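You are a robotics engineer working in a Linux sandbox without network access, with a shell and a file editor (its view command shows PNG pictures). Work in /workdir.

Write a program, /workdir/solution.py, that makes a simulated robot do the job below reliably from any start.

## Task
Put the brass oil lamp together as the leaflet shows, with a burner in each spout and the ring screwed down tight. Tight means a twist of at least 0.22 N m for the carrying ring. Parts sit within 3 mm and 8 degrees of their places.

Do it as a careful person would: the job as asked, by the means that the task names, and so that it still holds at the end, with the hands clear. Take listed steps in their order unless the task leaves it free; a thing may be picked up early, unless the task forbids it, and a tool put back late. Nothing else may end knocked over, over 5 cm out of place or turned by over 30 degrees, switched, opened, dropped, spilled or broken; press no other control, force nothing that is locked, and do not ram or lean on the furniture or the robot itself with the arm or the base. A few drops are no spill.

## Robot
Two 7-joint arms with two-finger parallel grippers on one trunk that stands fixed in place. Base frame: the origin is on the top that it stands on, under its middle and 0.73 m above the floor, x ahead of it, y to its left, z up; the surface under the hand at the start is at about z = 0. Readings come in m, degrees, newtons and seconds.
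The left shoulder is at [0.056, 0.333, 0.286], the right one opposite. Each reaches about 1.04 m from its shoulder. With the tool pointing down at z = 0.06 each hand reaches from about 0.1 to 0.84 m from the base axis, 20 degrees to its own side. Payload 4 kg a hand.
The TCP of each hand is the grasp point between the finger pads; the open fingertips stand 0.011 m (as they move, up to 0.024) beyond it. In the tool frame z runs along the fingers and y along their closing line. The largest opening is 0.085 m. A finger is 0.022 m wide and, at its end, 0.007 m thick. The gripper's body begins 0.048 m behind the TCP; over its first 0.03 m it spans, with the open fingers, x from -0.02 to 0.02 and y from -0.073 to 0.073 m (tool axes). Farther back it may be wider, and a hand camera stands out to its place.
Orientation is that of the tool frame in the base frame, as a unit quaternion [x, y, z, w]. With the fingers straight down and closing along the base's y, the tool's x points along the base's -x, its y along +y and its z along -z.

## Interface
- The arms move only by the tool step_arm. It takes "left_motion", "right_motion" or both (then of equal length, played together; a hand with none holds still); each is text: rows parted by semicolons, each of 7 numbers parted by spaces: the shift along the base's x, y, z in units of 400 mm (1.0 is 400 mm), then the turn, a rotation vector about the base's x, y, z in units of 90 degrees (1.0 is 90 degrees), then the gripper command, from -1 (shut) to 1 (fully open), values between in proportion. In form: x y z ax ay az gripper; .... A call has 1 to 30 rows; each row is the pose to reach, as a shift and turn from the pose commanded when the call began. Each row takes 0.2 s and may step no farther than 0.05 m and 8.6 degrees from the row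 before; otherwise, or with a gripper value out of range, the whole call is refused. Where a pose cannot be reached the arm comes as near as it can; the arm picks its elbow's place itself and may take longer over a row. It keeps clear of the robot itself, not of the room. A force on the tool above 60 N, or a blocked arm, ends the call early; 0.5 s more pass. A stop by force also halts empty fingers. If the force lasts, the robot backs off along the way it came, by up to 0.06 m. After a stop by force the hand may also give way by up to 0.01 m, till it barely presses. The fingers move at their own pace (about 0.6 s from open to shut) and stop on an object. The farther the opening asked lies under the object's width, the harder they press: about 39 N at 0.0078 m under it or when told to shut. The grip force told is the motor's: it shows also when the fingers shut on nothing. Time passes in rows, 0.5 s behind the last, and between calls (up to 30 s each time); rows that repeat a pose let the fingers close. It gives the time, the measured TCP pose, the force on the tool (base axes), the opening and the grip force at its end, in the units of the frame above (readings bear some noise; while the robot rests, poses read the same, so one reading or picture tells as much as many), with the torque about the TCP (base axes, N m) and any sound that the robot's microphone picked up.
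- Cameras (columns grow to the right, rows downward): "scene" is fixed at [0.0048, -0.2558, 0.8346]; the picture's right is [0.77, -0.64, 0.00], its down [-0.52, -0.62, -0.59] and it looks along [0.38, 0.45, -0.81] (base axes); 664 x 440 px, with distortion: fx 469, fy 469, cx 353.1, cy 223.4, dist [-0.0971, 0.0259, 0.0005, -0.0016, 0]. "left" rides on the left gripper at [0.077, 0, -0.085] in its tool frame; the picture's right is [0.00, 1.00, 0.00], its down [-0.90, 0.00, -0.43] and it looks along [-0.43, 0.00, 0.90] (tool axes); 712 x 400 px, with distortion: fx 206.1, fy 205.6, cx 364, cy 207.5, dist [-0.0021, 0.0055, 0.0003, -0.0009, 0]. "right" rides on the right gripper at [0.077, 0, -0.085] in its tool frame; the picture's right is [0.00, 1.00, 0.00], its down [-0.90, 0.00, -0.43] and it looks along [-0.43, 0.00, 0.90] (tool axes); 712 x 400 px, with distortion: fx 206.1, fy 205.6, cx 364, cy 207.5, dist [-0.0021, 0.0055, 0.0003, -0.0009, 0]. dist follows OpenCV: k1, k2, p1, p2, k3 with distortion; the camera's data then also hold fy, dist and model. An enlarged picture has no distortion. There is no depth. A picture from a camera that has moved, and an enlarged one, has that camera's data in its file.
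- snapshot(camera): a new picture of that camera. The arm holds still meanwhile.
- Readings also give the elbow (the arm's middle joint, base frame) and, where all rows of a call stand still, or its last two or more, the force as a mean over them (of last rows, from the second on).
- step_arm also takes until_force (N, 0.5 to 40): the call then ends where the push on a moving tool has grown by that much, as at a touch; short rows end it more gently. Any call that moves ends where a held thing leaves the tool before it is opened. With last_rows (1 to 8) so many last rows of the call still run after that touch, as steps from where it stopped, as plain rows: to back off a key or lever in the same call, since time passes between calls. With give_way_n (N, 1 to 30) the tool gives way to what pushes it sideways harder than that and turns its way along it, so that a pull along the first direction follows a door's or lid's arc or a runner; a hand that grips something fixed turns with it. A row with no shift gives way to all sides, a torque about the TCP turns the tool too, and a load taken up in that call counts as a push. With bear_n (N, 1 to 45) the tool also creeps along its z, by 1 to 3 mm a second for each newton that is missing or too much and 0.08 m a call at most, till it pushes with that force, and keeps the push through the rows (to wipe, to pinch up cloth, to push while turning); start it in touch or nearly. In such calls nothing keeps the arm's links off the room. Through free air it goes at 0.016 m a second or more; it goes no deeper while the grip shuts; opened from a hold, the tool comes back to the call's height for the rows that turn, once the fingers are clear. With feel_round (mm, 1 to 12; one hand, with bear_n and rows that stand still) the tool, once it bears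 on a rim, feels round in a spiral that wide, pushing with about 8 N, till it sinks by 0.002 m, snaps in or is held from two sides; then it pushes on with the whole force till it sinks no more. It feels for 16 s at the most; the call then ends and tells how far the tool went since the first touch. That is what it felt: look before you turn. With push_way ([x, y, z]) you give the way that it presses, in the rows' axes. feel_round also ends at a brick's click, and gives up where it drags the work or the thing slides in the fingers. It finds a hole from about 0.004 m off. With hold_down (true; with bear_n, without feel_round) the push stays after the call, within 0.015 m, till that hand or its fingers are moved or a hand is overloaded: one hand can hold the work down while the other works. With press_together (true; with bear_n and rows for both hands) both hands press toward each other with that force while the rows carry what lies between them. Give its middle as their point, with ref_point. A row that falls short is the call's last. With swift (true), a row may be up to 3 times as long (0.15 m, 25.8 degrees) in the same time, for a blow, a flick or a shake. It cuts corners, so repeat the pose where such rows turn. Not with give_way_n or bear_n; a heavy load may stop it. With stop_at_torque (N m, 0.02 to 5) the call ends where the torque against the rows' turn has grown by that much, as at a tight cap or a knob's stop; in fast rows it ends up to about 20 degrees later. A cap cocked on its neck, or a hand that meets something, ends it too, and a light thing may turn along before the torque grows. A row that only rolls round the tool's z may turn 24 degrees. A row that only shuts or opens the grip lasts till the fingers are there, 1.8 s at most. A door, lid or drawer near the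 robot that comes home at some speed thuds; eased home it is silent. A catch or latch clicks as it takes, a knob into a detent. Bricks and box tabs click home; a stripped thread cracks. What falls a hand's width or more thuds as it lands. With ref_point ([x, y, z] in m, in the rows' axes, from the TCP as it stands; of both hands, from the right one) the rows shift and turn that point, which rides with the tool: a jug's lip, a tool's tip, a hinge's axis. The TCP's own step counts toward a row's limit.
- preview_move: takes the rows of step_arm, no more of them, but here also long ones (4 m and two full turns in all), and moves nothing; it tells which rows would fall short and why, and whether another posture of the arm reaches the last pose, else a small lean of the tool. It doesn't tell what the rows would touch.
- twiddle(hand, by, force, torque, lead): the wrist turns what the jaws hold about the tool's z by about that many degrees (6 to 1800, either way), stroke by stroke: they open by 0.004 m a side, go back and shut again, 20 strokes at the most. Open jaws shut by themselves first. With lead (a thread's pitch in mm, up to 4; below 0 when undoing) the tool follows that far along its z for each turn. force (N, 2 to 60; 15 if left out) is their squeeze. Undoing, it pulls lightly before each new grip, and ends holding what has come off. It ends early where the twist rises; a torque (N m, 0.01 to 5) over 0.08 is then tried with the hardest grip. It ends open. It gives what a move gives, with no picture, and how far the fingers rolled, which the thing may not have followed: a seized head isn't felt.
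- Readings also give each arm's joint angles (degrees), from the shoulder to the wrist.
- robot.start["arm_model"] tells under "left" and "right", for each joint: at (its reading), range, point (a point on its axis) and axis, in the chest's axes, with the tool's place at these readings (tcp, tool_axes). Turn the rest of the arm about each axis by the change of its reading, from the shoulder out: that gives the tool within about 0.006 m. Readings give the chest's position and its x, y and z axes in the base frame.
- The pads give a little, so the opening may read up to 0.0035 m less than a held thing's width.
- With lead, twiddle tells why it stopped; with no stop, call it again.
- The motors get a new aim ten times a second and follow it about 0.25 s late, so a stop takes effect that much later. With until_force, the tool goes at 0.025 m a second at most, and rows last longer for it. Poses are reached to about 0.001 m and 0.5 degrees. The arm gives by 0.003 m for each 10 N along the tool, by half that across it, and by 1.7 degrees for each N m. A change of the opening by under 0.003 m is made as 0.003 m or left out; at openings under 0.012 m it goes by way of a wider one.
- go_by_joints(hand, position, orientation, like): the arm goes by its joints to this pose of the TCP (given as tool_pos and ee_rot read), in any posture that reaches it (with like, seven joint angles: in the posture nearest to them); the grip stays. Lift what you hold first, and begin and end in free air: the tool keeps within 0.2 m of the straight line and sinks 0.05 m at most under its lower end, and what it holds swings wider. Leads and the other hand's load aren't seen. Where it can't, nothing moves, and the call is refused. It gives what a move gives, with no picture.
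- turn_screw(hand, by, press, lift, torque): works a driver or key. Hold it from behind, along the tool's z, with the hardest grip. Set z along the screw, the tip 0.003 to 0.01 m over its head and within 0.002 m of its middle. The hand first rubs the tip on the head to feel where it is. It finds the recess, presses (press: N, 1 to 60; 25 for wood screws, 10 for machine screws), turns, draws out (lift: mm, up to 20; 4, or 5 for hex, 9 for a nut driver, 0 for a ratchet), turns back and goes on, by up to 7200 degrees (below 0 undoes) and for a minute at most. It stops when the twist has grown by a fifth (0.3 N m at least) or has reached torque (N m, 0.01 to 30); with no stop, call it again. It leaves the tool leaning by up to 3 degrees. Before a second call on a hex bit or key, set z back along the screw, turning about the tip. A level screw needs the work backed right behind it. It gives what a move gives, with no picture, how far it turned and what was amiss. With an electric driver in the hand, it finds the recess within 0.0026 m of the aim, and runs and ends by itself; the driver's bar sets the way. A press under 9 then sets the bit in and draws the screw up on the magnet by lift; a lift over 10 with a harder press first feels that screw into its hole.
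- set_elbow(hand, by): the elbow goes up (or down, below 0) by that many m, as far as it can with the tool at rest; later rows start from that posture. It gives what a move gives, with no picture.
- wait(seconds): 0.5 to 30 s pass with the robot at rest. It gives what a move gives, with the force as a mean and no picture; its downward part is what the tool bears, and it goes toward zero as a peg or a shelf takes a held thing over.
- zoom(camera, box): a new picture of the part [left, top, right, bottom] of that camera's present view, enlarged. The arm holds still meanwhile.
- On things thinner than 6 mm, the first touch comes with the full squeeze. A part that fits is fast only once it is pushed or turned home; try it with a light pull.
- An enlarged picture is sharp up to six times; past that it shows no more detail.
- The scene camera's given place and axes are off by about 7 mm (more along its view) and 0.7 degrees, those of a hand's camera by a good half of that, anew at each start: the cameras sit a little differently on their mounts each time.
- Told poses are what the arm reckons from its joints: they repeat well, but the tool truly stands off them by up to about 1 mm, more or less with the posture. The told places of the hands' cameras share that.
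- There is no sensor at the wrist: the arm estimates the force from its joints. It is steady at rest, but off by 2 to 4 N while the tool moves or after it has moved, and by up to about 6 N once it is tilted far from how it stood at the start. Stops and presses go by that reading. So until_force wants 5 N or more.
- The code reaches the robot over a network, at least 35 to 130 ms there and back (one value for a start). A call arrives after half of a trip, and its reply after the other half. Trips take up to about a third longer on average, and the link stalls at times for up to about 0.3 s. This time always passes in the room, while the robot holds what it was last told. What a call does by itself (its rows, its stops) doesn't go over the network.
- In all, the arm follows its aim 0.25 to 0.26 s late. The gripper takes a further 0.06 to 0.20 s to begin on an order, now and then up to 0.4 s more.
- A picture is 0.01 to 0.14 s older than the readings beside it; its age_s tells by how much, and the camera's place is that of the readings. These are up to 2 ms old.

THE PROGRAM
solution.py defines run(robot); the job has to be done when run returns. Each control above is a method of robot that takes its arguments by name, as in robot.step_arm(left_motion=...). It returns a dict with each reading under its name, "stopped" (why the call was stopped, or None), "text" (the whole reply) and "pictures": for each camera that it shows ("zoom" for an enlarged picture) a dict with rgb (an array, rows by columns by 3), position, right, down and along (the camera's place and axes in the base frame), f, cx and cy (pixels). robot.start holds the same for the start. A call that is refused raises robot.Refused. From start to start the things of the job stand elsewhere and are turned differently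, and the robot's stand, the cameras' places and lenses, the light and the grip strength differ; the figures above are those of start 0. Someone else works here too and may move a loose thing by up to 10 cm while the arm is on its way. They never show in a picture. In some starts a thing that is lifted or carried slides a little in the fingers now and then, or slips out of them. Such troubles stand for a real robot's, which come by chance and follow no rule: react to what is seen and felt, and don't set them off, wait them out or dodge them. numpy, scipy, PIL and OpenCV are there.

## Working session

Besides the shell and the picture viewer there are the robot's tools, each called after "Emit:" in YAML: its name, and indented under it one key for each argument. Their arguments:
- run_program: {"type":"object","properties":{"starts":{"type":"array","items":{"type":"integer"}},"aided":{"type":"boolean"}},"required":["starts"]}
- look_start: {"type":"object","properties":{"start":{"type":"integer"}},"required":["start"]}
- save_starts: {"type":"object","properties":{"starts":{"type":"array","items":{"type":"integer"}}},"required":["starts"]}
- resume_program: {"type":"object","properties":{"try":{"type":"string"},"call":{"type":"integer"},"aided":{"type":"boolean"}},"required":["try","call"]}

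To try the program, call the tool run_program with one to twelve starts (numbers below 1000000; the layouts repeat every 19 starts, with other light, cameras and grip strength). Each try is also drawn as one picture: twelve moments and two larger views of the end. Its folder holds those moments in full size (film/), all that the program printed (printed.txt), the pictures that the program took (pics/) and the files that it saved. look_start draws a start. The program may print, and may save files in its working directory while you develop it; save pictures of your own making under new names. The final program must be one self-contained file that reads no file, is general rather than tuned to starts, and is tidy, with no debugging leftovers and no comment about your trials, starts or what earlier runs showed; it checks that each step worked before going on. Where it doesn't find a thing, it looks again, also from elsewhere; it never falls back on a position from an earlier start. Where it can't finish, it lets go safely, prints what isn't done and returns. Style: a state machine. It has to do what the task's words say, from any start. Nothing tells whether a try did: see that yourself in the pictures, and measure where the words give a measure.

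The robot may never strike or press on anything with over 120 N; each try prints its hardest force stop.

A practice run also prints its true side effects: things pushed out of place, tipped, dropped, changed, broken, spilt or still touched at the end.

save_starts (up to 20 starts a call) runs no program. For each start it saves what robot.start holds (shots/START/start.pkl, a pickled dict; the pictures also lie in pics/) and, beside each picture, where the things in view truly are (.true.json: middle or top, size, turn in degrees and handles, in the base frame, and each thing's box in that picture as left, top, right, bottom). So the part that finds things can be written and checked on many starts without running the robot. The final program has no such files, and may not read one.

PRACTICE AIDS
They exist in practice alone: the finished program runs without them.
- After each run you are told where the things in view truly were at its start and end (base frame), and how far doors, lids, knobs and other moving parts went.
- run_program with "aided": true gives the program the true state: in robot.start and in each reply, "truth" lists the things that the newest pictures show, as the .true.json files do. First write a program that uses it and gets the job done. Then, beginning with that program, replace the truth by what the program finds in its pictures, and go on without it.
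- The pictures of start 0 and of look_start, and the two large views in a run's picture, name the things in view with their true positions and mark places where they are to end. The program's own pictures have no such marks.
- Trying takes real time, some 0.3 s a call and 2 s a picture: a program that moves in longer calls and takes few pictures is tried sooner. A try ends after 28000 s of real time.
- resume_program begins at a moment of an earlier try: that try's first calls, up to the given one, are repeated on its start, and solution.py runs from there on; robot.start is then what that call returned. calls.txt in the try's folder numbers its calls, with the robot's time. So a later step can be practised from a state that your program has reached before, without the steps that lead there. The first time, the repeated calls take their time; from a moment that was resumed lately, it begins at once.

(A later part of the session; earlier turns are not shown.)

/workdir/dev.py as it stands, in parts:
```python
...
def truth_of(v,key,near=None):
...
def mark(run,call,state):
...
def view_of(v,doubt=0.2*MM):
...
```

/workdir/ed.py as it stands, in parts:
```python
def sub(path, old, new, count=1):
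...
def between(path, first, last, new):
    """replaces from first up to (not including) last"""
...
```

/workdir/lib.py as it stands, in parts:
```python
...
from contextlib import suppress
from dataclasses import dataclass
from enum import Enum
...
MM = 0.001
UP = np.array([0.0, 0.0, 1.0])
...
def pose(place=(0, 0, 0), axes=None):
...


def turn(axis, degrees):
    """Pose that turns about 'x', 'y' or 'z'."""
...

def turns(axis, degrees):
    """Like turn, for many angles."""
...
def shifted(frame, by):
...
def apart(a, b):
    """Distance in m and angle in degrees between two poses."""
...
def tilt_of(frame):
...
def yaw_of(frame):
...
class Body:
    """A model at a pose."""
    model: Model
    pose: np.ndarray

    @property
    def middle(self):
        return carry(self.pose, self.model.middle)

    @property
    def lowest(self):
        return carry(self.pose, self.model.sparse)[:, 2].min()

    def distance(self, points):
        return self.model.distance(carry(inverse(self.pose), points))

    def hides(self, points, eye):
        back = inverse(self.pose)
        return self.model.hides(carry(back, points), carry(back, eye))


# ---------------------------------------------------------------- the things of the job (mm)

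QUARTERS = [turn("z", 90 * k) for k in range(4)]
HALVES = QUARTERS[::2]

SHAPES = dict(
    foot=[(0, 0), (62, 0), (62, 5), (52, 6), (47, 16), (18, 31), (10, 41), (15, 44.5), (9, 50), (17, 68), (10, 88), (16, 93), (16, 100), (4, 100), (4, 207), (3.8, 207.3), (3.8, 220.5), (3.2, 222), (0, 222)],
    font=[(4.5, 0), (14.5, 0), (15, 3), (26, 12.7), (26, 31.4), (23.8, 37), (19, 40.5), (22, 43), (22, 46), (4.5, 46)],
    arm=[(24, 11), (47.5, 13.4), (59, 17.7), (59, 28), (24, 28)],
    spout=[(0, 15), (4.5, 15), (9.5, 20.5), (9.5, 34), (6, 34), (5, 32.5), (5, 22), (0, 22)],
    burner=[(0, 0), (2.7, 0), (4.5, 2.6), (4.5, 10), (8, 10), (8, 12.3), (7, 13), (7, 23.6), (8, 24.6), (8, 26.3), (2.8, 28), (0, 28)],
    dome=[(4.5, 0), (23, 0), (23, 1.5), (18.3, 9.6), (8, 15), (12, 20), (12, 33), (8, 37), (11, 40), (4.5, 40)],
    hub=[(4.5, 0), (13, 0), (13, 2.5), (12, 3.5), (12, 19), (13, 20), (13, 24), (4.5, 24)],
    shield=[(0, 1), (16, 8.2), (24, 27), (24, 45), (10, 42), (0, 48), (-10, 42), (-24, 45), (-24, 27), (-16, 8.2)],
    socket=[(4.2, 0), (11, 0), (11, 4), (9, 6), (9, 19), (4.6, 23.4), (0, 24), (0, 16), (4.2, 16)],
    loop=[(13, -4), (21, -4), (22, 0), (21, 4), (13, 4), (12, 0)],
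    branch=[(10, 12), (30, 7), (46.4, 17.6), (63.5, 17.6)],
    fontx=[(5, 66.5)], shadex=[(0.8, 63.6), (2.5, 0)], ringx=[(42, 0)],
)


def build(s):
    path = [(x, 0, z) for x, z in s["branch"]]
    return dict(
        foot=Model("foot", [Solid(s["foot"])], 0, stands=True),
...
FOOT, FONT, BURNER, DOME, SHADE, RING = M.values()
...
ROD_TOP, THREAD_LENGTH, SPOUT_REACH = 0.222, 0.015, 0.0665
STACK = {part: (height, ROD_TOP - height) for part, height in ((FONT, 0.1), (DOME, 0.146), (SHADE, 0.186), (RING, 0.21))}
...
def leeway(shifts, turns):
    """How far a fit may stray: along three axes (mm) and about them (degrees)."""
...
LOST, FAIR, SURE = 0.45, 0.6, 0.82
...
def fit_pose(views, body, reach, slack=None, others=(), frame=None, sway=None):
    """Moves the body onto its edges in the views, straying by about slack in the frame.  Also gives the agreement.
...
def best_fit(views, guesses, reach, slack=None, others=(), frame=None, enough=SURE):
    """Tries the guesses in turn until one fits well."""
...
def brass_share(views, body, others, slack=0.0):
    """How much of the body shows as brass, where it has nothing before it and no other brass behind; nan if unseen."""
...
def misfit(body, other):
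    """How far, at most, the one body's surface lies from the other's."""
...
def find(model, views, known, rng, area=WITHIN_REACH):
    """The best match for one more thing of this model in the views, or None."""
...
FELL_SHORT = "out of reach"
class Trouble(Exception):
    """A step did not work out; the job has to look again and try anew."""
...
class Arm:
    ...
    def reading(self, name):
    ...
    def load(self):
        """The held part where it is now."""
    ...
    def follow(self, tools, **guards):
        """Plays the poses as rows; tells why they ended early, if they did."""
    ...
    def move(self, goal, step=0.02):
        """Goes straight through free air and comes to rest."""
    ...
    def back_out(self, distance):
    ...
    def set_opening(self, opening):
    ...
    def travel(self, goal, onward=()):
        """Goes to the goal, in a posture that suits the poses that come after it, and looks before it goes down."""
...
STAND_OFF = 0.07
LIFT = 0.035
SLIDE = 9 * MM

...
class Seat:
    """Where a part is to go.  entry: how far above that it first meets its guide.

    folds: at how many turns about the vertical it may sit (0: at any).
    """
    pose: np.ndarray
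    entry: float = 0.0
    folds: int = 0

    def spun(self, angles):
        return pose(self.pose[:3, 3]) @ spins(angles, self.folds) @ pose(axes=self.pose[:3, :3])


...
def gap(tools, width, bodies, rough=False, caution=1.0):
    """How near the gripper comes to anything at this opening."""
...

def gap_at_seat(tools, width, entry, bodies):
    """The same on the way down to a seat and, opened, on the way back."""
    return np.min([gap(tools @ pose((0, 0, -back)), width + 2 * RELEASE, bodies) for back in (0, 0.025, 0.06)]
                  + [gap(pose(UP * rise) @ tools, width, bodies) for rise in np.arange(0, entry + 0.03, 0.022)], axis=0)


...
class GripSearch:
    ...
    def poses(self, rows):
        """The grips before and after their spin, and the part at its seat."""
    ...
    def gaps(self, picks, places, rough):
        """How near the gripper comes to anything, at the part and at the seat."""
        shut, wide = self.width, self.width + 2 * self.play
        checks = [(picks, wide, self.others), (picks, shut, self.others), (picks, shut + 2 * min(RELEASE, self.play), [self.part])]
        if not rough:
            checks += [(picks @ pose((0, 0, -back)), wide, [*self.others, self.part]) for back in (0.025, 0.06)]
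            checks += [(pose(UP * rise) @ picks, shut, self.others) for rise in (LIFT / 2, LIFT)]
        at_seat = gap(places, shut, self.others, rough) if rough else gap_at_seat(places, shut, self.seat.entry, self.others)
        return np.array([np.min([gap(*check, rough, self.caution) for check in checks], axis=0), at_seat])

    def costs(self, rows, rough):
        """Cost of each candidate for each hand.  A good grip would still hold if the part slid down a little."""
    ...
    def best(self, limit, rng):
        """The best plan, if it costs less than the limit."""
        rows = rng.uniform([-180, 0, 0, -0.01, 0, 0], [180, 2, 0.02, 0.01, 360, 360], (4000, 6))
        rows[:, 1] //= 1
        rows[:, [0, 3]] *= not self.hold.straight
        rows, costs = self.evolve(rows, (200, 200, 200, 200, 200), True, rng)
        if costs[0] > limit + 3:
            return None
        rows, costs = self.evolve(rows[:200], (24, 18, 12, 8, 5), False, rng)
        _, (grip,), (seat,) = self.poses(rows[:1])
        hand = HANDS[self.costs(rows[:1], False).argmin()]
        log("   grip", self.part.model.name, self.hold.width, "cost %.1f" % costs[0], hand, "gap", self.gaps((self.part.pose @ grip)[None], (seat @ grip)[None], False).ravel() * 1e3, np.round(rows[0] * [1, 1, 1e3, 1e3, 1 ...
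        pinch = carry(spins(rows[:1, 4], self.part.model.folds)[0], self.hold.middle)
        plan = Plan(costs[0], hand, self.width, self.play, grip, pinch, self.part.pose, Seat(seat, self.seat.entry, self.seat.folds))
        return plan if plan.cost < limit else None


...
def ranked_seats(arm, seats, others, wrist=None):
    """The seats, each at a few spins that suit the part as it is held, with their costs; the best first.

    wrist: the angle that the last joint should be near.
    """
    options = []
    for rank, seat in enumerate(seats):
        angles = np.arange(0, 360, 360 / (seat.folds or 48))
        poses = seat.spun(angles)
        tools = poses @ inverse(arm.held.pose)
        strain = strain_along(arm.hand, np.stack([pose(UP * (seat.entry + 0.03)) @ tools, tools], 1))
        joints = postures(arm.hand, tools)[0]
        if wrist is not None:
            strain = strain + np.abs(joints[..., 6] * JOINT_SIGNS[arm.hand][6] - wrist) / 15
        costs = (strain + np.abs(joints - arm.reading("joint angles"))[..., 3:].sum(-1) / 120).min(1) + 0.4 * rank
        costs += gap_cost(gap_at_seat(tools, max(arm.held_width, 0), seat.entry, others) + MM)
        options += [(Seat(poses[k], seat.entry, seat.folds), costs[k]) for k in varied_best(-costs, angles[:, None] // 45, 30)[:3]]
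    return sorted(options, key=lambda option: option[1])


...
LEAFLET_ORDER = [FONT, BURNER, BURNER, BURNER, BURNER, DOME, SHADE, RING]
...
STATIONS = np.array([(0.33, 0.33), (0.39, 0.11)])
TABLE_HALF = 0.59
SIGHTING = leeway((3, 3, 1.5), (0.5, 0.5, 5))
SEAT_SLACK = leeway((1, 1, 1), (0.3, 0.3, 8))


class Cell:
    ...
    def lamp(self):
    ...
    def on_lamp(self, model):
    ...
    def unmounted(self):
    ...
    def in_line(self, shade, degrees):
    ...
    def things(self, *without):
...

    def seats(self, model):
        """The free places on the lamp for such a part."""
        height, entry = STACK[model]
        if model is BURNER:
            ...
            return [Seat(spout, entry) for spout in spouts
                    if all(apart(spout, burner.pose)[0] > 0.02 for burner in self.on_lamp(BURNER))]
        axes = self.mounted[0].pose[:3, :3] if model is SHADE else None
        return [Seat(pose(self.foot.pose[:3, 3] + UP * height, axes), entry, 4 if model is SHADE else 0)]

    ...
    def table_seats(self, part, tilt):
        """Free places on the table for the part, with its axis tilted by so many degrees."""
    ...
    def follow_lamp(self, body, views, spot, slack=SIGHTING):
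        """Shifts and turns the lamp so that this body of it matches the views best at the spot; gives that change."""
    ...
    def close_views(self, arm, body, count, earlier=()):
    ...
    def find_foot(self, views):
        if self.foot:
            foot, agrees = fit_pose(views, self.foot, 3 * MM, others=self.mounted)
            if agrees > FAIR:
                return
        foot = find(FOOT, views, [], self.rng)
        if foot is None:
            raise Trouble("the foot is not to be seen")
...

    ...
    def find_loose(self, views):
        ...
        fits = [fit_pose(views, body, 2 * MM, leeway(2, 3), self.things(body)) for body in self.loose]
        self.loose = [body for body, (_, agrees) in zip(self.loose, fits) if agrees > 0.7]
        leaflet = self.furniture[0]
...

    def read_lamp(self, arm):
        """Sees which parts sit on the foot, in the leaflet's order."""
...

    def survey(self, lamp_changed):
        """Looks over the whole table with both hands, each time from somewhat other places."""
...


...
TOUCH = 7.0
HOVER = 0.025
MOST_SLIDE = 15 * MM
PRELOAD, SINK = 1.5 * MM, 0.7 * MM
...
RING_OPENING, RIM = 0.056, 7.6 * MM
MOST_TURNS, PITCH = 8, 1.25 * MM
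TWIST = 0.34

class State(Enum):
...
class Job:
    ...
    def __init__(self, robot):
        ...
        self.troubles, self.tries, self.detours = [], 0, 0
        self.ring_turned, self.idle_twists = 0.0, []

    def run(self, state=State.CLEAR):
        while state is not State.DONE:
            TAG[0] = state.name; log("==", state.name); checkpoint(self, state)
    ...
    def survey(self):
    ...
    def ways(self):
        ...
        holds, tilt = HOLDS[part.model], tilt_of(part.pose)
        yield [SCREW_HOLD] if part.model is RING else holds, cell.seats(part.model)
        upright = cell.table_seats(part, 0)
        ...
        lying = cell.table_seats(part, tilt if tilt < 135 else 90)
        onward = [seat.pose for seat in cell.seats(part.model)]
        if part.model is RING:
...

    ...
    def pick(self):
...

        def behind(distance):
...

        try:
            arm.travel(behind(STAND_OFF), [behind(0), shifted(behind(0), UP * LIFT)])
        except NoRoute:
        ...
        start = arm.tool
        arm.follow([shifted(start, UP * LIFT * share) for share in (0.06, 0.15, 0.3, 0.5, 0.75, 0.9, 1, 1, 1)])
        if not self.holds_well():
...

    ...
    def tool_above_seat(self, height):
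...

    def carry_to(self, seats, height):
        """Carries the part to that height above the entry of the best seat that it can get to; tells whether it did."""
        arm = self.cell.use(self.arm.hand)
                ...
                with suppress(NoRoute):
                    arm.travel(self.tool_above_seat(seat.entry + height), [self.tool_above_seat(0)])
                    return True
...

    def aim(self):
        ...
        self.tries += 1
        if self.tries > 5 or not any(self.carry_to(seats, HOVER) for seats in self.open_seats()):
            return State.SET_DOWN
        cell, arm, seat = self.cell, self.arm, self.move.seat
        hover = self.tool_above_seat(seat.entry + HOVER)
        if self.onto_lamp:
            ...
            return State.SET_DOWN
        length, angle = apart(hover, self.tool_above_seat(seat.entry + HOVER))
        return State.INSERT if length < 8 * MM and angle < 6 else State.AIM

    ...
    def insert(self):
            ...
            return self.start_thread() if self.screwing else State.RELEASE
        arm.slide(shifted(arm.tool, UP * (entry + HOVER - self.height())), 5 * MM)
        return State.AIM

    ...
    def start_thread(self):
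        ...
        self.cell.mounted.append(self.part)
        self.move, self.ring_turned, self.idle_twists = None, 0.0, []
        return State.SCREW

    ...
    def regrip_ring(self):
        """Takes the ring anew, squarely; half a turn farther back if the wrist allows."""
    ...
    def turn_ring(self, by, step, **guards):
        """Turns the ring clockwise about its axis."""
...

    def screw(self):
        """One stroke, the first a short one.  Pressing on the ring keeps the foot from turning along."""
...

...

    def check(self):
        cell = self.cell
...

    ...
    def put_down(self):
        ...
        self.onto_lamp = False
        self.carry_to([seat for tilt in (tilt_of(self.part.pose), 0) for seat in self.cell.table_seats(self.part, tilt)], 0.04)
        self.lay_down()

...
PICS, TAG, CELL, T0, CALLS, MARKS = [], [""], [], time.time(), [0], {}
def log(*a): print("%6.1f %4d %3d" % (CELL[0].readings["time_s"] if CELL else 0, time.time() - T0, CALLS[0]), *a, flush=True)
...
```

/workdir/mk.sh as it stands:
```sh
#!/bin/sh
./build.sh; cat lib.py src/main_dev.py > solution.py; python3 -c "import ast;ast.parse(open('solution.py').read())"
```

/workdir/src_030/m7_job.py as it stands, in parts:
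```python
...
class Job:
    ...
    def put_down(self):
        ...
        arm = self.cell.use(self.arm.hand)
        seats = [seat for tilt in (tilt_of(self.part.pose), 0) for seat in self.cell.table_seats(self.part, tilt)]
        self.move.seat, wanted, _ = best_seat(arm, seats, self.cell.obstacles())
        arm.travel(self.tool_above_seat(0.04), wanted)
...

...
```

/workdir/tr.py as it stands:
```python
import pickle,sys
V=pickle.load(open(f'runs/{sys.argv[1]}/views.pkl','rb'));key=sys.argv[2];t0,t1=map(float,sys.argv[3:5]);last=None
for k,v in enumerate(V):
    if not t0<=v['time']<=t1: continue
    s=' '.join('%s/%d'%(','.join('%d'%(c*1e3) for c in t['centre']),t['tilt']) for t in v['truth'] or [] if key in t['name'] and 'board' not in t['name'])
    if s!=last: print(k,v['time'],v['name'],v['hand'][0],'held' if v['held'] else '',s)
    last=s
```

```bash
cd /workdir && python - <<'E'
import glob,re,collections
C=collections.Counter();ev=[]
for d in sorted(glob.glob('runs/042_*')):
    L=open(d+'/log.txt').read().splitlines();st='';cyc=False;prev='';tight=False;laststop=False;lastz=None
    for i,l in enumerate(L):
        if '== cycle' in l: cyc=True;st='TAKE';tight=True
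        elif '== ' in l: st=l.split()[-1]
        m=re.search(r' (w|JOLT) (\S+) \[(.*?)\] \[(.*?)\]',l)
        if not m: continue
        dd=[float(x) for x in m[3].split(',')]
        import numpy as np
        real=m[1]=='JOLT' and (np.abs(np.array(dd)-np.median(dd)).max()>2.5 or True)
        who=m[2]
        if who=='follow/run/run': tight=False
        stop=any('torque grew' in x for x in L[i+1:i+2])
        key=(who,'cycle' if cyc else 'first',st,'stop' if stop else '')
        C[key,'n']+=1; C[key,'j']+=bool(real)
        if real and 'grip_ring' in who: ev.append((d[-2:],l.split()[0],st,cyc,dd,[x[16:110] for x in L[i-1:i+2] if 'before' in x or 'regrip [' in x or 'regrip  ' in x]))
for k in sorted({k for k,_ in C}):
    if C[k,'j'] or 'grip_ring' in k[0] or 'turn_ring' in k[0]: print(k,C[k,'j'],'/',C[k,'n'])
for e in ev: print(e)
E
```

```text
('follow/move/regrip_ring', 'cycle', 'SCREW', '') 0 / 98
('follow/move/regrip_ring', 'first', 'SCREW', '') 0 / 77
('follow/move/regrip_ring', 'first', 'TIGHTEN', '') 0 / 1
('follow/regrip_ring/screw', 'cycle', 'SCREW', '') 0 / 50
('follow/regrip_ring/screw', 'first', 'SCREW', '') 0 / 57
('follow/regrip_ring/tighten', 'first', 'TIGHTEN', '') 0 / 1
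('follow/run/run', 'cycle', 'TAKE', '') 4 / 260
('follow/set_opening/grip_ring', 'cycle', 'SCREW', '') 1 / 98
('follow/set_opening/grip_ring', 'cycle', 'TAKE', '') 9 / 164
('follow/set_opening/grip_ring', 'first', 'SCREW', '') 0 / 77
('follow/set_opening/grip_ring', 'first', 'TAKE_RING', '') 0 / 1
('follow/set_opening/grip_ring', 'first', 'TIGHTEN', '') 0 / 1
('follow/set_opening/regrip_ring', 'cycle', 'SCREW', '') 0 / 98
('follow/set_opening/regrip_ring', 'first', 'SCREW', '') 0 / 77
('follow/set_opening/regrip_ring', 'first', 'TIGHTEN', '') 0 / 1
('follow/set_opening/run', 'cycle', 'TAKE', '') 2 / 68
('follow/slide/regrip_ring', 'cycle', 'SCREW', '') 0 / 98
('follow/slide/regrip_ring', 'first', 'SCREW', '') 0 / 77
('follow/slide/regrip_ring', 'first', 'TIGHTEN', '') 0 / 1
('follow/turn_ring/screw', 'cycle', 'SCREW', 'stop') 9 / 98
('follow/turn_ring/screw', 'first', 'SCREW', '') 0 / 55
('follow/turn_ring/screw', 'first', 'SCREW', 'stop') 1 / 31
('follow/turn_ring/tighten', 'cycle', 'TIGHTEN', '') 0 / 336
('follow/turn_ring/tighten', 'first', 'TIGHTEN', '') 0 / 258
('48', '1122.8', 'TAKE', True, [-1.0, 0.0, 0.0, 6.0], ['   regrip [-1.9  0.7  0.8]'])
('49', '1740.9', 'TAKE', True, [4.0, 0.0, 0.0, 0.0], ['   regrip [-1.4  1.3 -0.2]'])
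('58', '1898.3', 'TAKE', True, [0.0, -17.0, 0.0, 0.0], ['   regrip [1.3 2.4 0.6]'])
('59', '1308.2', 'TAKE', True, [-13.0, 0.0, 0.0, 0.0], ['   regrip [ 2.  -2.2 -1.6]'])
('60', '1423.2', 'TAKE', True, [0.0, 0.0, 0.0, 0.0], ['   regrip [ 0.3 -0.4 -0.3]'])
('60', '1462.6', 'TAKE', True, [0.0, 0.0, 83.0, 0.0], ['   regrip [-0.1  1.1  0.9]'])
('62', '1169.6', 'SCREW', True, [0.0, 0.0, 0.0, 2.0], ['   before [ 0.4 -0.1 -0.2]', '   regrip [ 4.1  0.  -0.2]'])
('62', '1293.8', 'TAKE', True, [0.0, 0.0, -10.0, 0.0], ['   regrip [-0.1  1.3 -0.9]'])
('62', '1304.3', 'TAKE', True, [0.0, 0.0, 0.0, -14.0], ['   regrip [0.7 1.  0.7]'])
('62', '1419.5', 'TAKE', True, [0.0, 0.0, -102.0, 1.0], ['   regrip [1.1 2.1 0.8]'])
```

```bash
cd /workdir && python - <<'E'
import glob,re,numpy as np
for d in sorted(glob.glob('runs/03[7-9]_*')+glob.glob('runs/04[02]*')):
    try: L=open(d+'/log.txt').read().split('== cycle')[0].splitlines()
    except: continue
    st='';fast=[];slow=[]
    for l in L:
        if '==' in l: st=l.split()[-1]
        m=re.search(r'turned (-?\d+) +total (\d+) z ([\d.]+) wrist (-?\d+) \[(.*?)\] \[(.*?)\] ([\d.]+)',l)
        if m and int(m[2])<1400:
            t=float(m[6].split()[2])
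            if st=='TIGHTEN': slow.append(t)
            elif float(m[5].split()[2])>6: fast.append(t)
    if slow: print(d[5:],'fast med %.2f'%np.median(fast),'slow n=%d med %.2f sd %.2f max2 %.2f'%(len(slow),np.median(slow),np.std(slow),max(min(a,b) for a,b in zip(slow,slow[1:]))))
E
grep -B6 -m1 "cannot be turned" runs/042_start57/log.txt | grep -v "      w " | cut -c1-220; awk '$1>996 && $1<1450' runs/042_start58/log.txt | grep "TROUBLE\|lamp? burner\|plan \|found\|lost\|refit foot\|inspect" | sed 's/np.float64//g; s/  */ /g' | cut -c1-130
```

```text
037_start26 fast med 0.07 slow n=9 med -0.01 sd 0.02 max2 -0.01
037_start28 fast med 0.15 slow n=27 med 0.11 sd 0.10 max2 0.16
037_start32 fast med 0.12 slow n=9 med 0.13 sd 0.06 max2 0.16
037_start35 fast med 0.06 slow n=22 med 0.06 sd 0.11 max2 0.17
038_start19 fast med 0.06 slow n=18 med 0.01 sd 0.10 max2 0.20
039_start41 fast med -0.25 slow n=9 med -0.22 sd 0.06 max2 -0.20
039_start45 fast med -0.11 slow n=9 med -0.09 sd 0.11 max2 -0.07
039_start47 fast med 0.18 slow n=9 med 0.24 sd 0.11 max2 0.41
040_start43 fast med -0.18 slow n=32 med -0.04 sd 0.09 max2 0.07
040_start44 fast med 0.10 slow n=18 med 0.04 sd 0.08 max2 0.07
040_start50 fast med 0.13 slow n=9 med 0.19 sd 0.04 max2 0.23
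042_start48 fast med 0.09 slow n=18 med 0.04 sd 0.07 max2 0.14
042_start49 fast med 0.03 slow n=54 med -0.03 sd 0.09 max2 0.07
042_start57 fast med -0.14 slow n=45 med -0.07 sd 0.17 max2 0.46
042_start60 fast med 0.16 slow n=64 med 0.28 sd 0.07 max2 0.38
042_start61 fast med -0.06 slow n=23 med 0.00 sd 0.09 max2 0.13
042_start62 fast med 0.12 slow n=9 med 0.09 sd 0.06 max2 0.10
1096.9 1448 585    turned 3  total 1455 z 275.2 wrist -103 [-1.5 -4.1 18.4] [-0.15  0.07  0.14] 0.0081
1097.8 1450 586    turned 3  total 1458 z 275.1 wrist -100 [-1.8 -5.2 21.6] [-0.1  -0.17  0.28] 0.0081
1098.8 1451 587    turned 3  total 1461 z 271.0 wrist -97 [ 1.  -2.8 14.9] [-0.15  0.32  0.33] 0.0081
1098.8 1451 587 TROUBLE the ring cannot be turned any farther
1024.9 1291 517 refit foot 0.91 0.92 [0.17 0.2 0.21] 0.2 deg
1024.9 1291 517 on lamp? burner 0.87 0.87 [ 390.55 -195.86 124.8 ] -57
1024.9 1292 517 on lamp? burner 0.56 0.83 [ 411. -103.36 125.37] 33
1024.9 1292 517 on lamp? burner 0.27 0.05 [318.06 -84.38 125.04] 123
1024.9 1292 517 on lamp? burner 0.75 0.89 [ 299.06 -176.52 124.7 ] -147
1024.9 1292 517 TROUBLE a burner is not on the lamp
1070.1 1321 551 refit foot 0.90 0.89 [ 0.69 -0.26 -0.09] 0.2 deg
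1070.1 1322 551 on lamp? burner 0.78 0.83 [ 391.31 -196.22 124.54] -57
1070.1 1322 551 on lamp? burner 0.46 0.81 [ 411.08 -103.69 124.46] 33
1070.1 1322 551 on lamp? burner 0.33 0.13 [318.75 -84.32 124.83] 123
1070.1 1322 551 on lamp? burner 0.75 0.88 [ 299.63 -176.28 124.56] -147
1070.1 1326 551 found burner [317.8 -81.57 11.68] 129
1070.1 1326 551 found burner None None
1095.5 1340 560 inspect burner [(0.53), (0.96)] [314. -82.64 9.39] 90.2
1095.5 1373 560 plan burner False right 7.4 [163. -10.73 8.04] 90
1188.3 1426 590 inspect burner [(0.94)] [145.33 -7.47 8.23] 90.2
1188.3 1427 590 plan burner True right 8.0 [ 411.05 -104.47 124.78] 0
1238.6 1462 607 TROUBLE a part slipped out of the right hand
1285.1 1495 642 lost foot 0.3270440251572327
1285.1 1495 642 TROUBLE the foot is not where it was
1319.2 1521 676 lost foot 0.40372670807453415
1319.2 1521 676 TROUBLE the foot is not where it was
1363.1 1554 710 lost foot 0.32903225806451614
1363.1 1554 710 TROUBLE the foot is not where it was
1397.2 1583 742 refit foot 0.97 0.94 [-0.25 0.84 -0.11] 0.2 deg
1397.2 1584 742 on lamp? burner 0.79 0.90 [ 423.31 -111.95 124.39] 23
1397.2 1584 742 on lamp? burner 0.35 0.17 [336.73 -76.29 124.73] 113
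1397.2 1584 742 on lamp? burner 0.77 0.82 [ 302.37 -163.59 125.02] -157
1397.2 1584 742 on lamp? burner 0.81 0.87 [ 388.82 -198.68 124.65] -67
1397.2 1586 742 found burner [404.67 73.28 24.22] 90
1415.6 1596 749 inspect burner [(0.93)] [405.21 73.41 24.33] 90.8
1415.6 1598 749 plan burner True left 5.3 [336.44 -76.8 124.87] 0
```

```bash
cd /workdir && cat ed.py && python - <<'E'
from ed import *
# --- slow last part of the thread
sub('m7','MOST_TURNS, PITCH = 8, 1.25 * MM\n','PITCH = 1.25 * MM\nFREE_TURN, MOST_TURN = 1380, 2900\n')
sub('m7','self.ring_turned, self.idle_twists = 0.0, []\n\n    def run','self.ring_turned, self.twists = 0.0, [0.0] * 3\n\n    def run')
sub('m7','self.move, self.ring_turned, self.idle_twists = None, 0.0, []','self.move, self.ring_turned = None, 0.0')
sub('m7','''        self.ring_turned, self.idle_twists = 0.0, []
        return State.SCREW

    def grip_ring''','''        self.ring_turned = min(self.ring_turned, FREE_TURN)
        return State.TIGHTEN

    def grip_ring''')
between('m7','    def screw(self):','    def check(self):','''    @property
    def nearly_home(self):
        return -20 < self.ring_turned - FREE_TURN < 200

    def screw(self):
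        """One quick stroke; the first is short, and the last ends before the ring is home.

        Pressing on the ring keeps the foot from turning along.
        """
        arm, free = self.arm, FREE_TURN - self.ring_turned
        if self.ring_turned > MOST_TURN:
            raise Trouble("the ring does not draw down")
        if self.ring_turned or arm.wrist > 60:
            self.regrip_ring()
        if self.nearly_home:
            return State.TIGHTEN
        most = 70 if not self.ring_turned else free if 0 < free < 200 else 200
        return State.TIGHTEN if self.turn_ring(min(max(130 - arm.wrist, 30), most), 7, bear_n=12, stop_at_torque=0.3) else State.SCREW

    def tighten(self):
        """Goes on in small steps and reads the twist at rest after each.  A ring that comes home at speed shakes the burners out."""
        arm, twists = self.arm, []
        arm.follow([arm.tool] * 8, bear_n=19)
        while arm.wrist < 160:
            if self.turn_ring(3, 2) not in (None, FELL_SHORT):
                raise Trouble("the ring cannot be turned any farther")
            twists.append(arm.reading("ft_torque")[2])
            rise = np.subtract(twists[-2:], np.median((self.twists + twists[:-5])[-25:]))
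            log("      rise", rise)
            if len(twists) > 1 and min(rise) > TWIST:
                arm.set_opening(RING_OPENING)
                arm.back_out(0.07)
                self.tight = True
                return State.CHECK
            if len(twists) > 8 and max(rise) < 0.15 and not self.nearly_home:
                break
        self.twists += twists[:-5]
        return State.SCREW

''')
E
grep -n "idle_twists\|MOST_TURNS" src/m*.py fake.py
```

```text
def sub(path, old, new, count=1):
    p='src/'+path if not path.startswith('src') else path
    import glob
    p=glob.glob(p+'*')[0]
    s=open(p).read()
    assert s.count(old)>=1, (p, old)
    assert count!=1 or s.count(old)==1, (p, 'many', old)
    open(p,'w').write(s.replace(old,new))
def between(path, first, last, new):
    """replaces from first up to (not including) last"""
    import glob
    p=glob.glob('src/'+path+'*')[0]; s=open(p).read()
    a=s.index(first); b=len(s) if last is None else s.index(last,a+1)
    open(p,'w').write(s[:a]+new+s[b:])
def thru(path, first, last, new):
    """replaces from first up to and including last"""
    import glob
    p=glob.glob('src/'+path+'*')[0]; s=open(p).read()
    a=s.index(first); b=s.index(last,a)+len(last)
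    open(p,'w').write(s[:a]+new+s[b:])
```

```bash
cd /workdir && python - <<'E'
from ed import *
sub('m7','''        return State.TIGHTEN if self.turn_ring(min(max(130 - arm.wrist, 30), most), 7, bear_n=12, stop_at_torque=0.3) else State.SCREW
''','''        if self.turn_ring(min(max(130 - arm.wrist, 30), most), 7, bear_n=12, stop_at_torque=0.3):
            return State.TIGHTEN
        self.twists.append(arm.reading("ft_torque")[2])
        return State.SCREW
''')
# --- hover and lift that fit under the shades
sub('m5','''LIFT = 0.035
''','''LIFT = {FONT: 0.035, BURNER: 0.021, DOME: 0.035, SHADE: 0.035, RING: 0.035}
''')
sub('m5','''    folds: at how many turns about the vertical it may sit (0: at any).
    """
    pose: np.ndarray
    entry: float = 0.0
    folds: int = 0
''','''    folds: at how many turns about the vertical it may sit (0: at any).  hover: how far above the entry it is aimed.
    """
    pose: np.ndarray
    entry: float = 0.0
    folds: int = 0
    hover: float = 0.025
''')
sub('m5','def gap_at_seat(tools, width, entry, bodies):','def gap_at_seat(tools, width, seat, bodies):')
sub('m5','''                  + [gap(pose(UP * rise) @ tools, width, bodies) for rise in np.arange(0, entry + 0.03, 0.022)], axis=0)''',
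'''                  + [gap(pose(UP * rise) @ tools, width, bodies) for rise in np.arange(seat.entry + seat.hover, 0, -0.022)], axis=0)''')
sub('m5','for rise in (LIFT / 2, LIFT)]','for rise in LIFT[self.part.model] * np.array([0.5, 1])]')
sub('m5','gap_at_seat(places, shut, self.seat.entry, self.others)','gap_at_seat(places, shut, self.seat, self.others)')
sub('m5','Seat(seat, self.seat.entry, self.seat.folds))','replace(self.seat, pose=seat))')
sub('m5','gap_at_seat(tools, max(arm.held_width, 0), seat.entry, others)','gap_at_seat(tools, max(arm.held_width, 0), seat, others)')
sub('m5','(Seat(poses[k], seat.entry, seat.folds), costs[k])','(replace(seat, pose=poses[k]), costs[k])')
sub('m1','from dataclasses import dataclass','from dataclasses import dataclass, replace')
sub('m7','HOVER = 0.025\n','')
sub('m7','shifted(behind(0), UP * LIFT)]','shifted(behind(0), UP * LIFT[part.model])]')
sub('m7','UP * LIFT * share','UP * LIFT[part.model] * share')
sub('m7','''    def carry_to(self, seats, height):
        """Carries the part to that height above the entry of the best seat that it can get to; tells whether it did."""''','''    def hover_pose(self):
        return self.tool_above_seat(self.move.seat.entry + self.move.seat.hover)

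    def carry_to(self, seats):
        """Carries the part above the best seat that it can get to; tells whether it did."""''')
sub('m7','arm.travel(self.tool_above_seat(seat.entry + height), [self.tool_above_seat(0)])','arm.travel(self.hover_pose(), [self.tool_above_seat(0)])')
sub('m7','any(self.carry_to(seats, HOVER) for seats','any(self.carry_to(seats) for seats')
sub('m7','hover = self.tool_above_seat(seat.entry + HOVER)','hover = self.hover_pose()')
sub('m7','apart(hover, self.tool_above_seat(seat.entry + HOVER))','apart(hover, self.hover_pose())')
sub('m7','UP * (entry + HOVER - self.height())','UP * (entry + self.move.seat.hover - self.height())')
sub('m7','''        self.carry_to([seat for tilt in (tilt_of(self.part.pose), 0) for seat in self.cell.table_seats(self.part, tilt)], 0.04)''',
'''        seats = [seat for tilt in (tilt_of(self.part.pose), 0) for seat in self.cell.table_seats(self.part, tilt)]
        self.carry_to([replace(seat, hover=0.04) for seat in seats])''')
sub('m7','else holds, cell.seats(part.model)','else holds, cell.seats(part.model, part)')
sub('m7','for seat in cell.seats(part.model)]','for seat in cell.seats(part.model, part)]')
between('m6','    def seats(self, model):','        axes = self.mounted[0]','''    def seats(self, model, *without):
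        """The free places on the lamp for such a part."""
        height, entry = STACK[model]
        if model is BURNER:
            spouts = [self.mounted[0].pose @ quarter @ pose((SPOUT_REACH, 0, height)) for quarter in QUARTERS]
            burners = [body for body in self.things(*without) if body.model is BURNER]
            return [Seat(spout, entry, hover=0.012 if self.on_lamp(SHADE) else Seat.hover) for spout in spouts
                    if all(apart(spout, burner.pose)[0] > 0.02 for burner in burners)]
''')
sub('m6','''            foot, agrees = fit_pose(views, self.foot, 3 * MM, others=self.mounted)
            if agrees > FAIR:
                return
        foot = find(FOOT, views, [], self.rng)
''','''            foot, agrees = fit_pose(views, self.foot, 3 * MM, others=self.mounted)
            if agrees > FAIR and misfit(foot, self.foot) < 2.5 * MM:
                return
        foot = find(FOOT, views, [], self.rng)
''')
sub('m6','''        self.loose = [body for body, (_, agrees) in zip(self.loose, fits) if agrees > 0.7]''',
'''        self.loose = [body for body, (_, agrees) in zip(self.loose, fits) if agrees > 0.7 or body.lowest > ALOFT]''')
sub('m6','TABLE_HALF = 0.59\n','TABLE_HALF = 0.59\nALOFT = 0.08\n')
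sub('m6','''SEAT_SLACK = leeway((1, 1, 1), (0.3, 0.3, 8))
''','''SEAT_SLACK = leeway((1, 1, 1), (0.3, 0.3, 8))
LEANING = turns("z", range(0, 360, 60)) @ pose((-2 * MM, 0, 4.4 * MM)) @ turn("y", 22)
''')
between('m6','    def read_lamp(self, arm):','    def survey(self','''    def read_seat(self, views, model, seat, before):
        """Notes whether such a part is on the seat.  One that sits askew counts as loose."""
        others = self.lamp() + [body for body in before if body.model is not model and body.model in self.unmounted()]
        guesses = [body for body in before if body.model is model and model.folds]
        guesses += [Body(model, shifted(seat.pose, UP * rise) @ turn("z", spin)) for rise in ((0, 4 * MM) if model is RING else [0])
                    for spin in (np.arange(0, 360 / model.folds, 12) if model.folds else [0])]
        body, agrees = best_fit(views, guesses, 4 * MM, SEAT_SLACK, others, enough=0.75)
        brass = brass_share(views, body, others)
        log("   on lamp?", model.name, "%.2f %.2f" % (agrees, brass), body.pose[:3, 3] * 1e3, "%.0f" % yaw_of(body.pose))
        if model is BURNER and agrees < SURE and not brass < 0.5:
            leaning, better = best_fit(views, [Body(model, seat.pose @ lean) for lean in LEANING], 2 * MM, leeway(1, 4), others)
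            log("      leaning? %.2f" % better, (leaning.pose - seat.pose)[:3, 3] * 1e3, round(tilt_of(leaning.pose)))
            if better > max(agrees + 0.1, FAIR) and tilt_of(leaning.pose) > 10:
                self.loose.append(leaning)
                return
        if np.nanmean([agrees, brass]) > 0.65:
            self.mounted.append(body)

    def read_lamp(self, arm):
        """Sees which parts sit on the foot, in the leaflet's order."""
        before, views = self.mounted, self.close_views(arm, self.foot, 3)
        self.follow_lamp(self.foot, views, self.foot.middle)
        self.mounted, self.loose = [], [body for body in self.loose if body.lowest < ALOFT]
        for model in dict.fromkeys(LEAFLET_ORDER):
            for seat in self.seats(model):
                self.read_seat(views, model, seat, before)
            if model is not BURNER and not self.on_lamp(model):
                break
        for shade in self.on_lamp(SHADE):
            if not self.on_lamp(RING) and not self.in_line(shade, 4):
                self.mounted.remove(shade)
                self.loose.append(shade)

''')
E
./mk.sh; grep -n "HOVER\|LIFT" src/m*.py fake.py | cut -c1-140; cat fake.py
```

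```text
src/m5_grips.py:8:LIFT = {FONT: 0.035, BURNER: 0.021, DOME: 0.035, SHADE: 0.035, RING: 0.035}
src/m5_grips.py:144:            checks += [(pose(UP * rise) @ picks, shut, self.others) for rise in LIFT[self.part.model] * np.array([0.5, 1
src/m7_job.py:125:            arm.travel(behind(STAND_OFF), [behind(0), shifted(behind(0), UP * LIFT[part.model])])
src/m7_job.py:145:        arm.follow([shifted(start, UP * LIFT[part.model] * share) for share in (0.06, 0.15, 0.3, 0.5, 0.75, 0.9, 1, 1, 1)]
"""kinematic dry run of the whole job from the first CHOOSE of a run"""
from dev import *
import lib,sys,time,collections
class Fake:
    class Refused(Exception): pass
    def __init__(s,r): s.r=dict(r);s.start=s.r;s.job=None
    def put(s,hand,q,T=None):
        F,pl,_=linkage(hand,q[None]);T=F[0] if T is None else T
        s.r.update({f'{hand}_joint angles':q,f'{hand}_tool_pos':T[:3,3]-s.job.cell.arms[hand].bias,f'{hand}_ee_rot':Rotation.from_matrix(T[:3,:3]).as_quat(),f'{hand}_elbow':pl[0,3]})
    def step_arm(s,**a):
        hand='left' if 'left_motion' in a else 'right';arm=s.job.cell.arms[hand];T=arm.tool
        rows=np.array([r.split() for r in a[hand+'_motion'].split(';')],float)
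        tools=[pose(T[:3,3]+r[:3]*.4,Rotation.from_rotvec(r[3:6]*90,degrees=True).as_matrix()@T[:3,:3]) for r in rows]
        for p,q in zip([T]+tools,tools):
            l,g=apart(p,q);assert l<0.05 and g<8.6 or 1 and print('LONG ROW',l,g) is None
        path=through([T,T]+tools,between,3);tr=track(hand,arm.reading('joint angles'),path[None])[0]
        bad=np.flatnonzero(np.isnan(tr[3:,0]));k=bad[0]+2 if len(bad) else len(tr)-1
        if arm.held: STAT['carry rows']+=len(rows);STAT['top']=max(STAT['top'],int(path[:,2,3].max()*1e3))
        if not a.get('until_force') and len(rows)>2:
            c=clearance(path[::2],arm.balls(),arm.obstacles())
            if c.min()<min(c[0],c[-1],0)-2*MM: print('COLLISION',TAG[0],c.min(),c[0],c[-1]);STAT['collision']+=1
        s.put(hand,tr[k] if np.isfinite(tr[k,0]) else arm.reading('joint angles'),path[k])
        w=(rows[-1,6]+1)/2*WIDEST
        s.r[hand+'_width']=w if w>1e-4 else s.job.move.width-MM
        s.r['time_s']+=0.5+0.2*len(rows)
        return dict(s.r,stopped=None)
    def go_by_joints(s,hand,position,orientation,like):
        STAT['jump held' if s.job.cell.arms[hand].held else 'jump']+=1
        s.put(hand,np.array(like),pose(position,Rotation.from_quat(orientation).as_matrix()));s.r['time_s']+=7;return dict(s.r,stopped=None)
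STAT=collections.Counter()
class Dummy:
    def __init__(s,arm): s.eye=(arm.tool@LENS)[:3,3]
Arm.look=lambda s,*a,**k:Dummy(s)
Cell.check_surroundings=lambda *a:None
Cell.follow_part=lambda *a:None
Cell.follow_lamp=lambda *a:np.eye(4)
Cell.inspect=lambda s,part:s.close_views(s.use_for(part),part,2)
Cell.read_lamp=lambda s,arm:s.close_views(arm,s.foot,3)
Cell.survey=lambda s,x:[(s.use(a.hand).rise(),[a.travel(shifted(pointing(180),(x,y*a.side,HIGH))) for x,y in STATIONS]) for a in sorted(s.arms.values(),key=lambda arm:arm is not s.active)]
Job.see_load=lambda s:True
Job.sighting_poses=lambda s,h,f:[h]
lib.fit_pose=lambda views,body,*a,**k:(body,1.0)
def lower(s,h,step): s.arm.slide(shifted(s.arm.tool,UP*(max(h,5*MM if s.screwing else 0)-s.height())),0.01,until_force=7)
Job.lower=lower
def screw(s):
    arm=s.arm;print('ring wrist',round(arm.wrist));s.tight=True;s.cell.mounted[-1].pose=s.cell.seats(RING)[0].pose;arm.set_opening(RING_OPENING);arm.back_out(0.07);return State.CHECK
Job.screw=screw
def dry(run,seed=0,scene=None):
    keys=[k for k in pickle.load(open(f'runs/{run}/marks.pkl','rb')) if k[1]=='CHOOSE']
    j=mark(run,*keys[0]);f=Fake(j.cell.readings);f.job=j;j.cell.robot=f;j.cell.rng=np.random.default_rng(seed)
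    for k,v in Cell(f).__dict__.items(): j.cell.__dict__.setdefault(k,v)
    for k,v in Job(f).__dict__.items(): j.__dict__.setdefault(k,v)
    for a in j.cell.arms.values():
        for k,v in Arm(j.cell,a.hand).__dict__.items(): a.__dict__.setdefault(k,v)
    # settle rough poses onto the truth
    V=pickle.load(open(f'runs/{run}/views.pkl','rb'))
    for b in j.cell.loose:
        if b.model is BURNER and V[0]['truth']:
            t=truth_of(V[0],'burner',b.middle);R=turn('z',j.cell.rng.uniform(0,360))@turn('y',t['tilt'])
            b.pose=shifted(R,np.array(t['centre'])-R[:3,:3]@BURNER.middle)
    if scene: scene(j)
    lib.CELL[:]=[j.cell];STAT.clear();out=sys.stdout;t=time.time();lib.checkpoint=lambda *a:None
    sys.stdout=open(f'/tmp/dry_{run}_{seed}.txt','w')
    try: j.run(State.CHOOSE)
    finally: sys.stdout.close();sys.stdout=out
    print(run,seed,'%ds real %ds sim'%(time.time()-t,f.r['time_s']),len(j.cell.mounted),dict(STAT),j.troubles,flush=True)
if __name__=='__main__':
    for a in sys.argv[1:]:
        run,_,seed=a.partition(':');dry(run,int(seed or 0))
```

```bash
cd /workdir && export PYTHONPATH=$PYTHONPATH:/workdir && python - <<'E'
from ed import *
between('m6','    def find_foot(self, views):','        if foot is None:','''    def find_foot(self, views):
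        foot, agrees = fit_pose(views, self.foot, 3 * MM, others=self.mounted) if self.foot else (None, 0)
        if agrees < FAIR:
            foot = find(FOOT, views, [], self.rng)
        elif misfit(foot, self.foot) < 2 * MM:
            return
''')
E
./mk.sh; cat > /tmp/ff.py <<'E'
from dev import *
import lib
run='042_start58';V=load(run);marks=pickle.load(open(f'runs/{run}/marks.pkl','rb'))
for key in [k for k in marks if k[1]=='SURVEY' and k[0]>600]:
    j=mark(run,*key);t=marks[key][1];c=j.cell;lib.CELL[:]=[c]
    P=[v for v in V if v['time']>t and v['rgb'].shape[1]==1400][:4]
    vs=[view_of(v,1.2*MM) for v in P]
    tr=truth_of(P[0],'foot')['centre']
    for n in (2,4):
        f,a=fit_pose(vs[:n],c.foot,3*MM,others=c.mounted);g=find(FOOT,vs[:n],[],c.rng)
        print(key,n,'old',c.foot.pose[:2,3]*1e3,'fit',f.pose[:2,3]*1e3,'%.2f'%a,'find',g and g.pose[:2,3]*1e3,'true',tr)
E
python /tmp/ff.py; python tr.py 042_start58 "lamp fo" 1180 1300 | cut -c1-120;  awk '$1>1188 && $1<1240' runs/042_start58/log.txt | sed 's/np.float64//g; s/  */ /g' | cut -c1-170
```

```text
(610, 'SURVEY') 2 old [ 354.78 -140.8 ] fit [ 361.94 -137.61] 0.85 find [ 361.94 -137.52] true [0.363, -0.138, 0.111]
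(610, 'SURVEY') 4 old [ 354.78 -140.8 ] fit [ 362.41 -138.28] 0.82 find [ 362.39 -138.29] true [0.363, -0.138, 0.111]
(643, 'SURVEY') 2 old [ 354.78 -140.8 ] fit [ 361.23 -139.37] 0.57 find [ 362.8  -138.71] true [0.363, -0.138, 0.111]
(643, 'SURVEY') 4 old [ 354.78 -140.8 ] fit [ 362.3  -138.19] 0.83 find [ 362.36 -138.25] true [0.363, -0.138, 0.111]
(677, 'SURVEY') 2 old [ 354.78 -140.8 ] fit [ 361.92 -137.68] 0.89 find [ 361.99 -137.65] true [0.363, -0.138, 0.111]
(677, 'SURVEY') 4 old [ 354.78 -140.8 ] fit [ 362.38 -138.19] 0.84 find [ 362.47 -138.23] true [0.363, -0.138, 0.111]
(711, 'SURVEY') 2 old [ 354.78 -140.8 ] fit [ 353.09 -137.03] 0.41 find [ 362.89 -138.82] true [0.363, -0.138, 0.111]
(711, 'SURVEY') 4 old [ 354.78 -140.8 ] fit [ 354.88 -139.1 ] 0.45 find [ 362.39 -138.23] true [0.363, -0.138, 0.111]
165 1182.7 CHOOSE r  355,-140,111/0 356,-140,123/0
172 1252.1 SURVEY r  363,-138,111/0 364,-138,123/0
1188.3 1425 589 travel right 10 7 2.0 [ 32. 36. -44. 116. -143. -42. -39.] miss 1 None
1188.3 1426 590 inspect burner [(0.94)] [145.33 -7.47 8.23] 90.2
1188.3 1426 590 == PLAN
1188.3 1427 590 grip burner 16 cost 8.0 right gap [3.29 3.6 ] [-85. 0. 3. -5. 350. 277.] cover 0.71
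1188.3 1427 590 plan burner True right 8.0 [ 411.05 -104.47 124.78] 0
1188.3 1427 590 == PICK
1194.1 1430 592 jump right [ 12.6 21.9 -76.7 75.3 -158.6 -98.7 20. ] [ 37.51 7.76 -53.17 80.71 10.83 97.55 -100.11]
1210.1 1437 594 travel right 8 0 0.5 [ 55. 30. -36. 121. 33. 42. -126.] miss 1 None
1210.1 1438 595 refit burner 0.96 0.95 [-0.15 0.35 0.13] 7.8 deg
1212.2 1439 597 refit burner 1.00 0.95 [-0.04 0.04 0.12] 3.5 deg
1215.7 1441 599 at grip [ 0.12 -0.24 0.01] mm [-0.07 0.13 0.2 ] deg [ 0.4 -1. 2. ]
1217.0 1442 600 shut 0.0151 30.3 [ 0.5 -0.9 2. ] [ 0.11 -0.24 0.11] mm [-0.07 0.13 0.2 ] deg
1219.4 1444 602 in hand burner 0.99 [-0.42 0.09 -0.31] mm [-0.01 -0.2 0.06] deg 0.0151
1219.4 1444 602 == AIM
1219.4 1444 602 seat cost 2.3 [ 411.05 -104.47 124.78]
1223.9 1447 603 jump right [ 28.1 -2.6 -33.4 87.8 -1.5 94.6 -117.5] [66.86 17.4 -0.03 79.76 39.58 98.55 69.56]
1238.6 1462 607 TROUBLE a part slipped out of the right hand
1238.6 1462 607 == RECOVER
```

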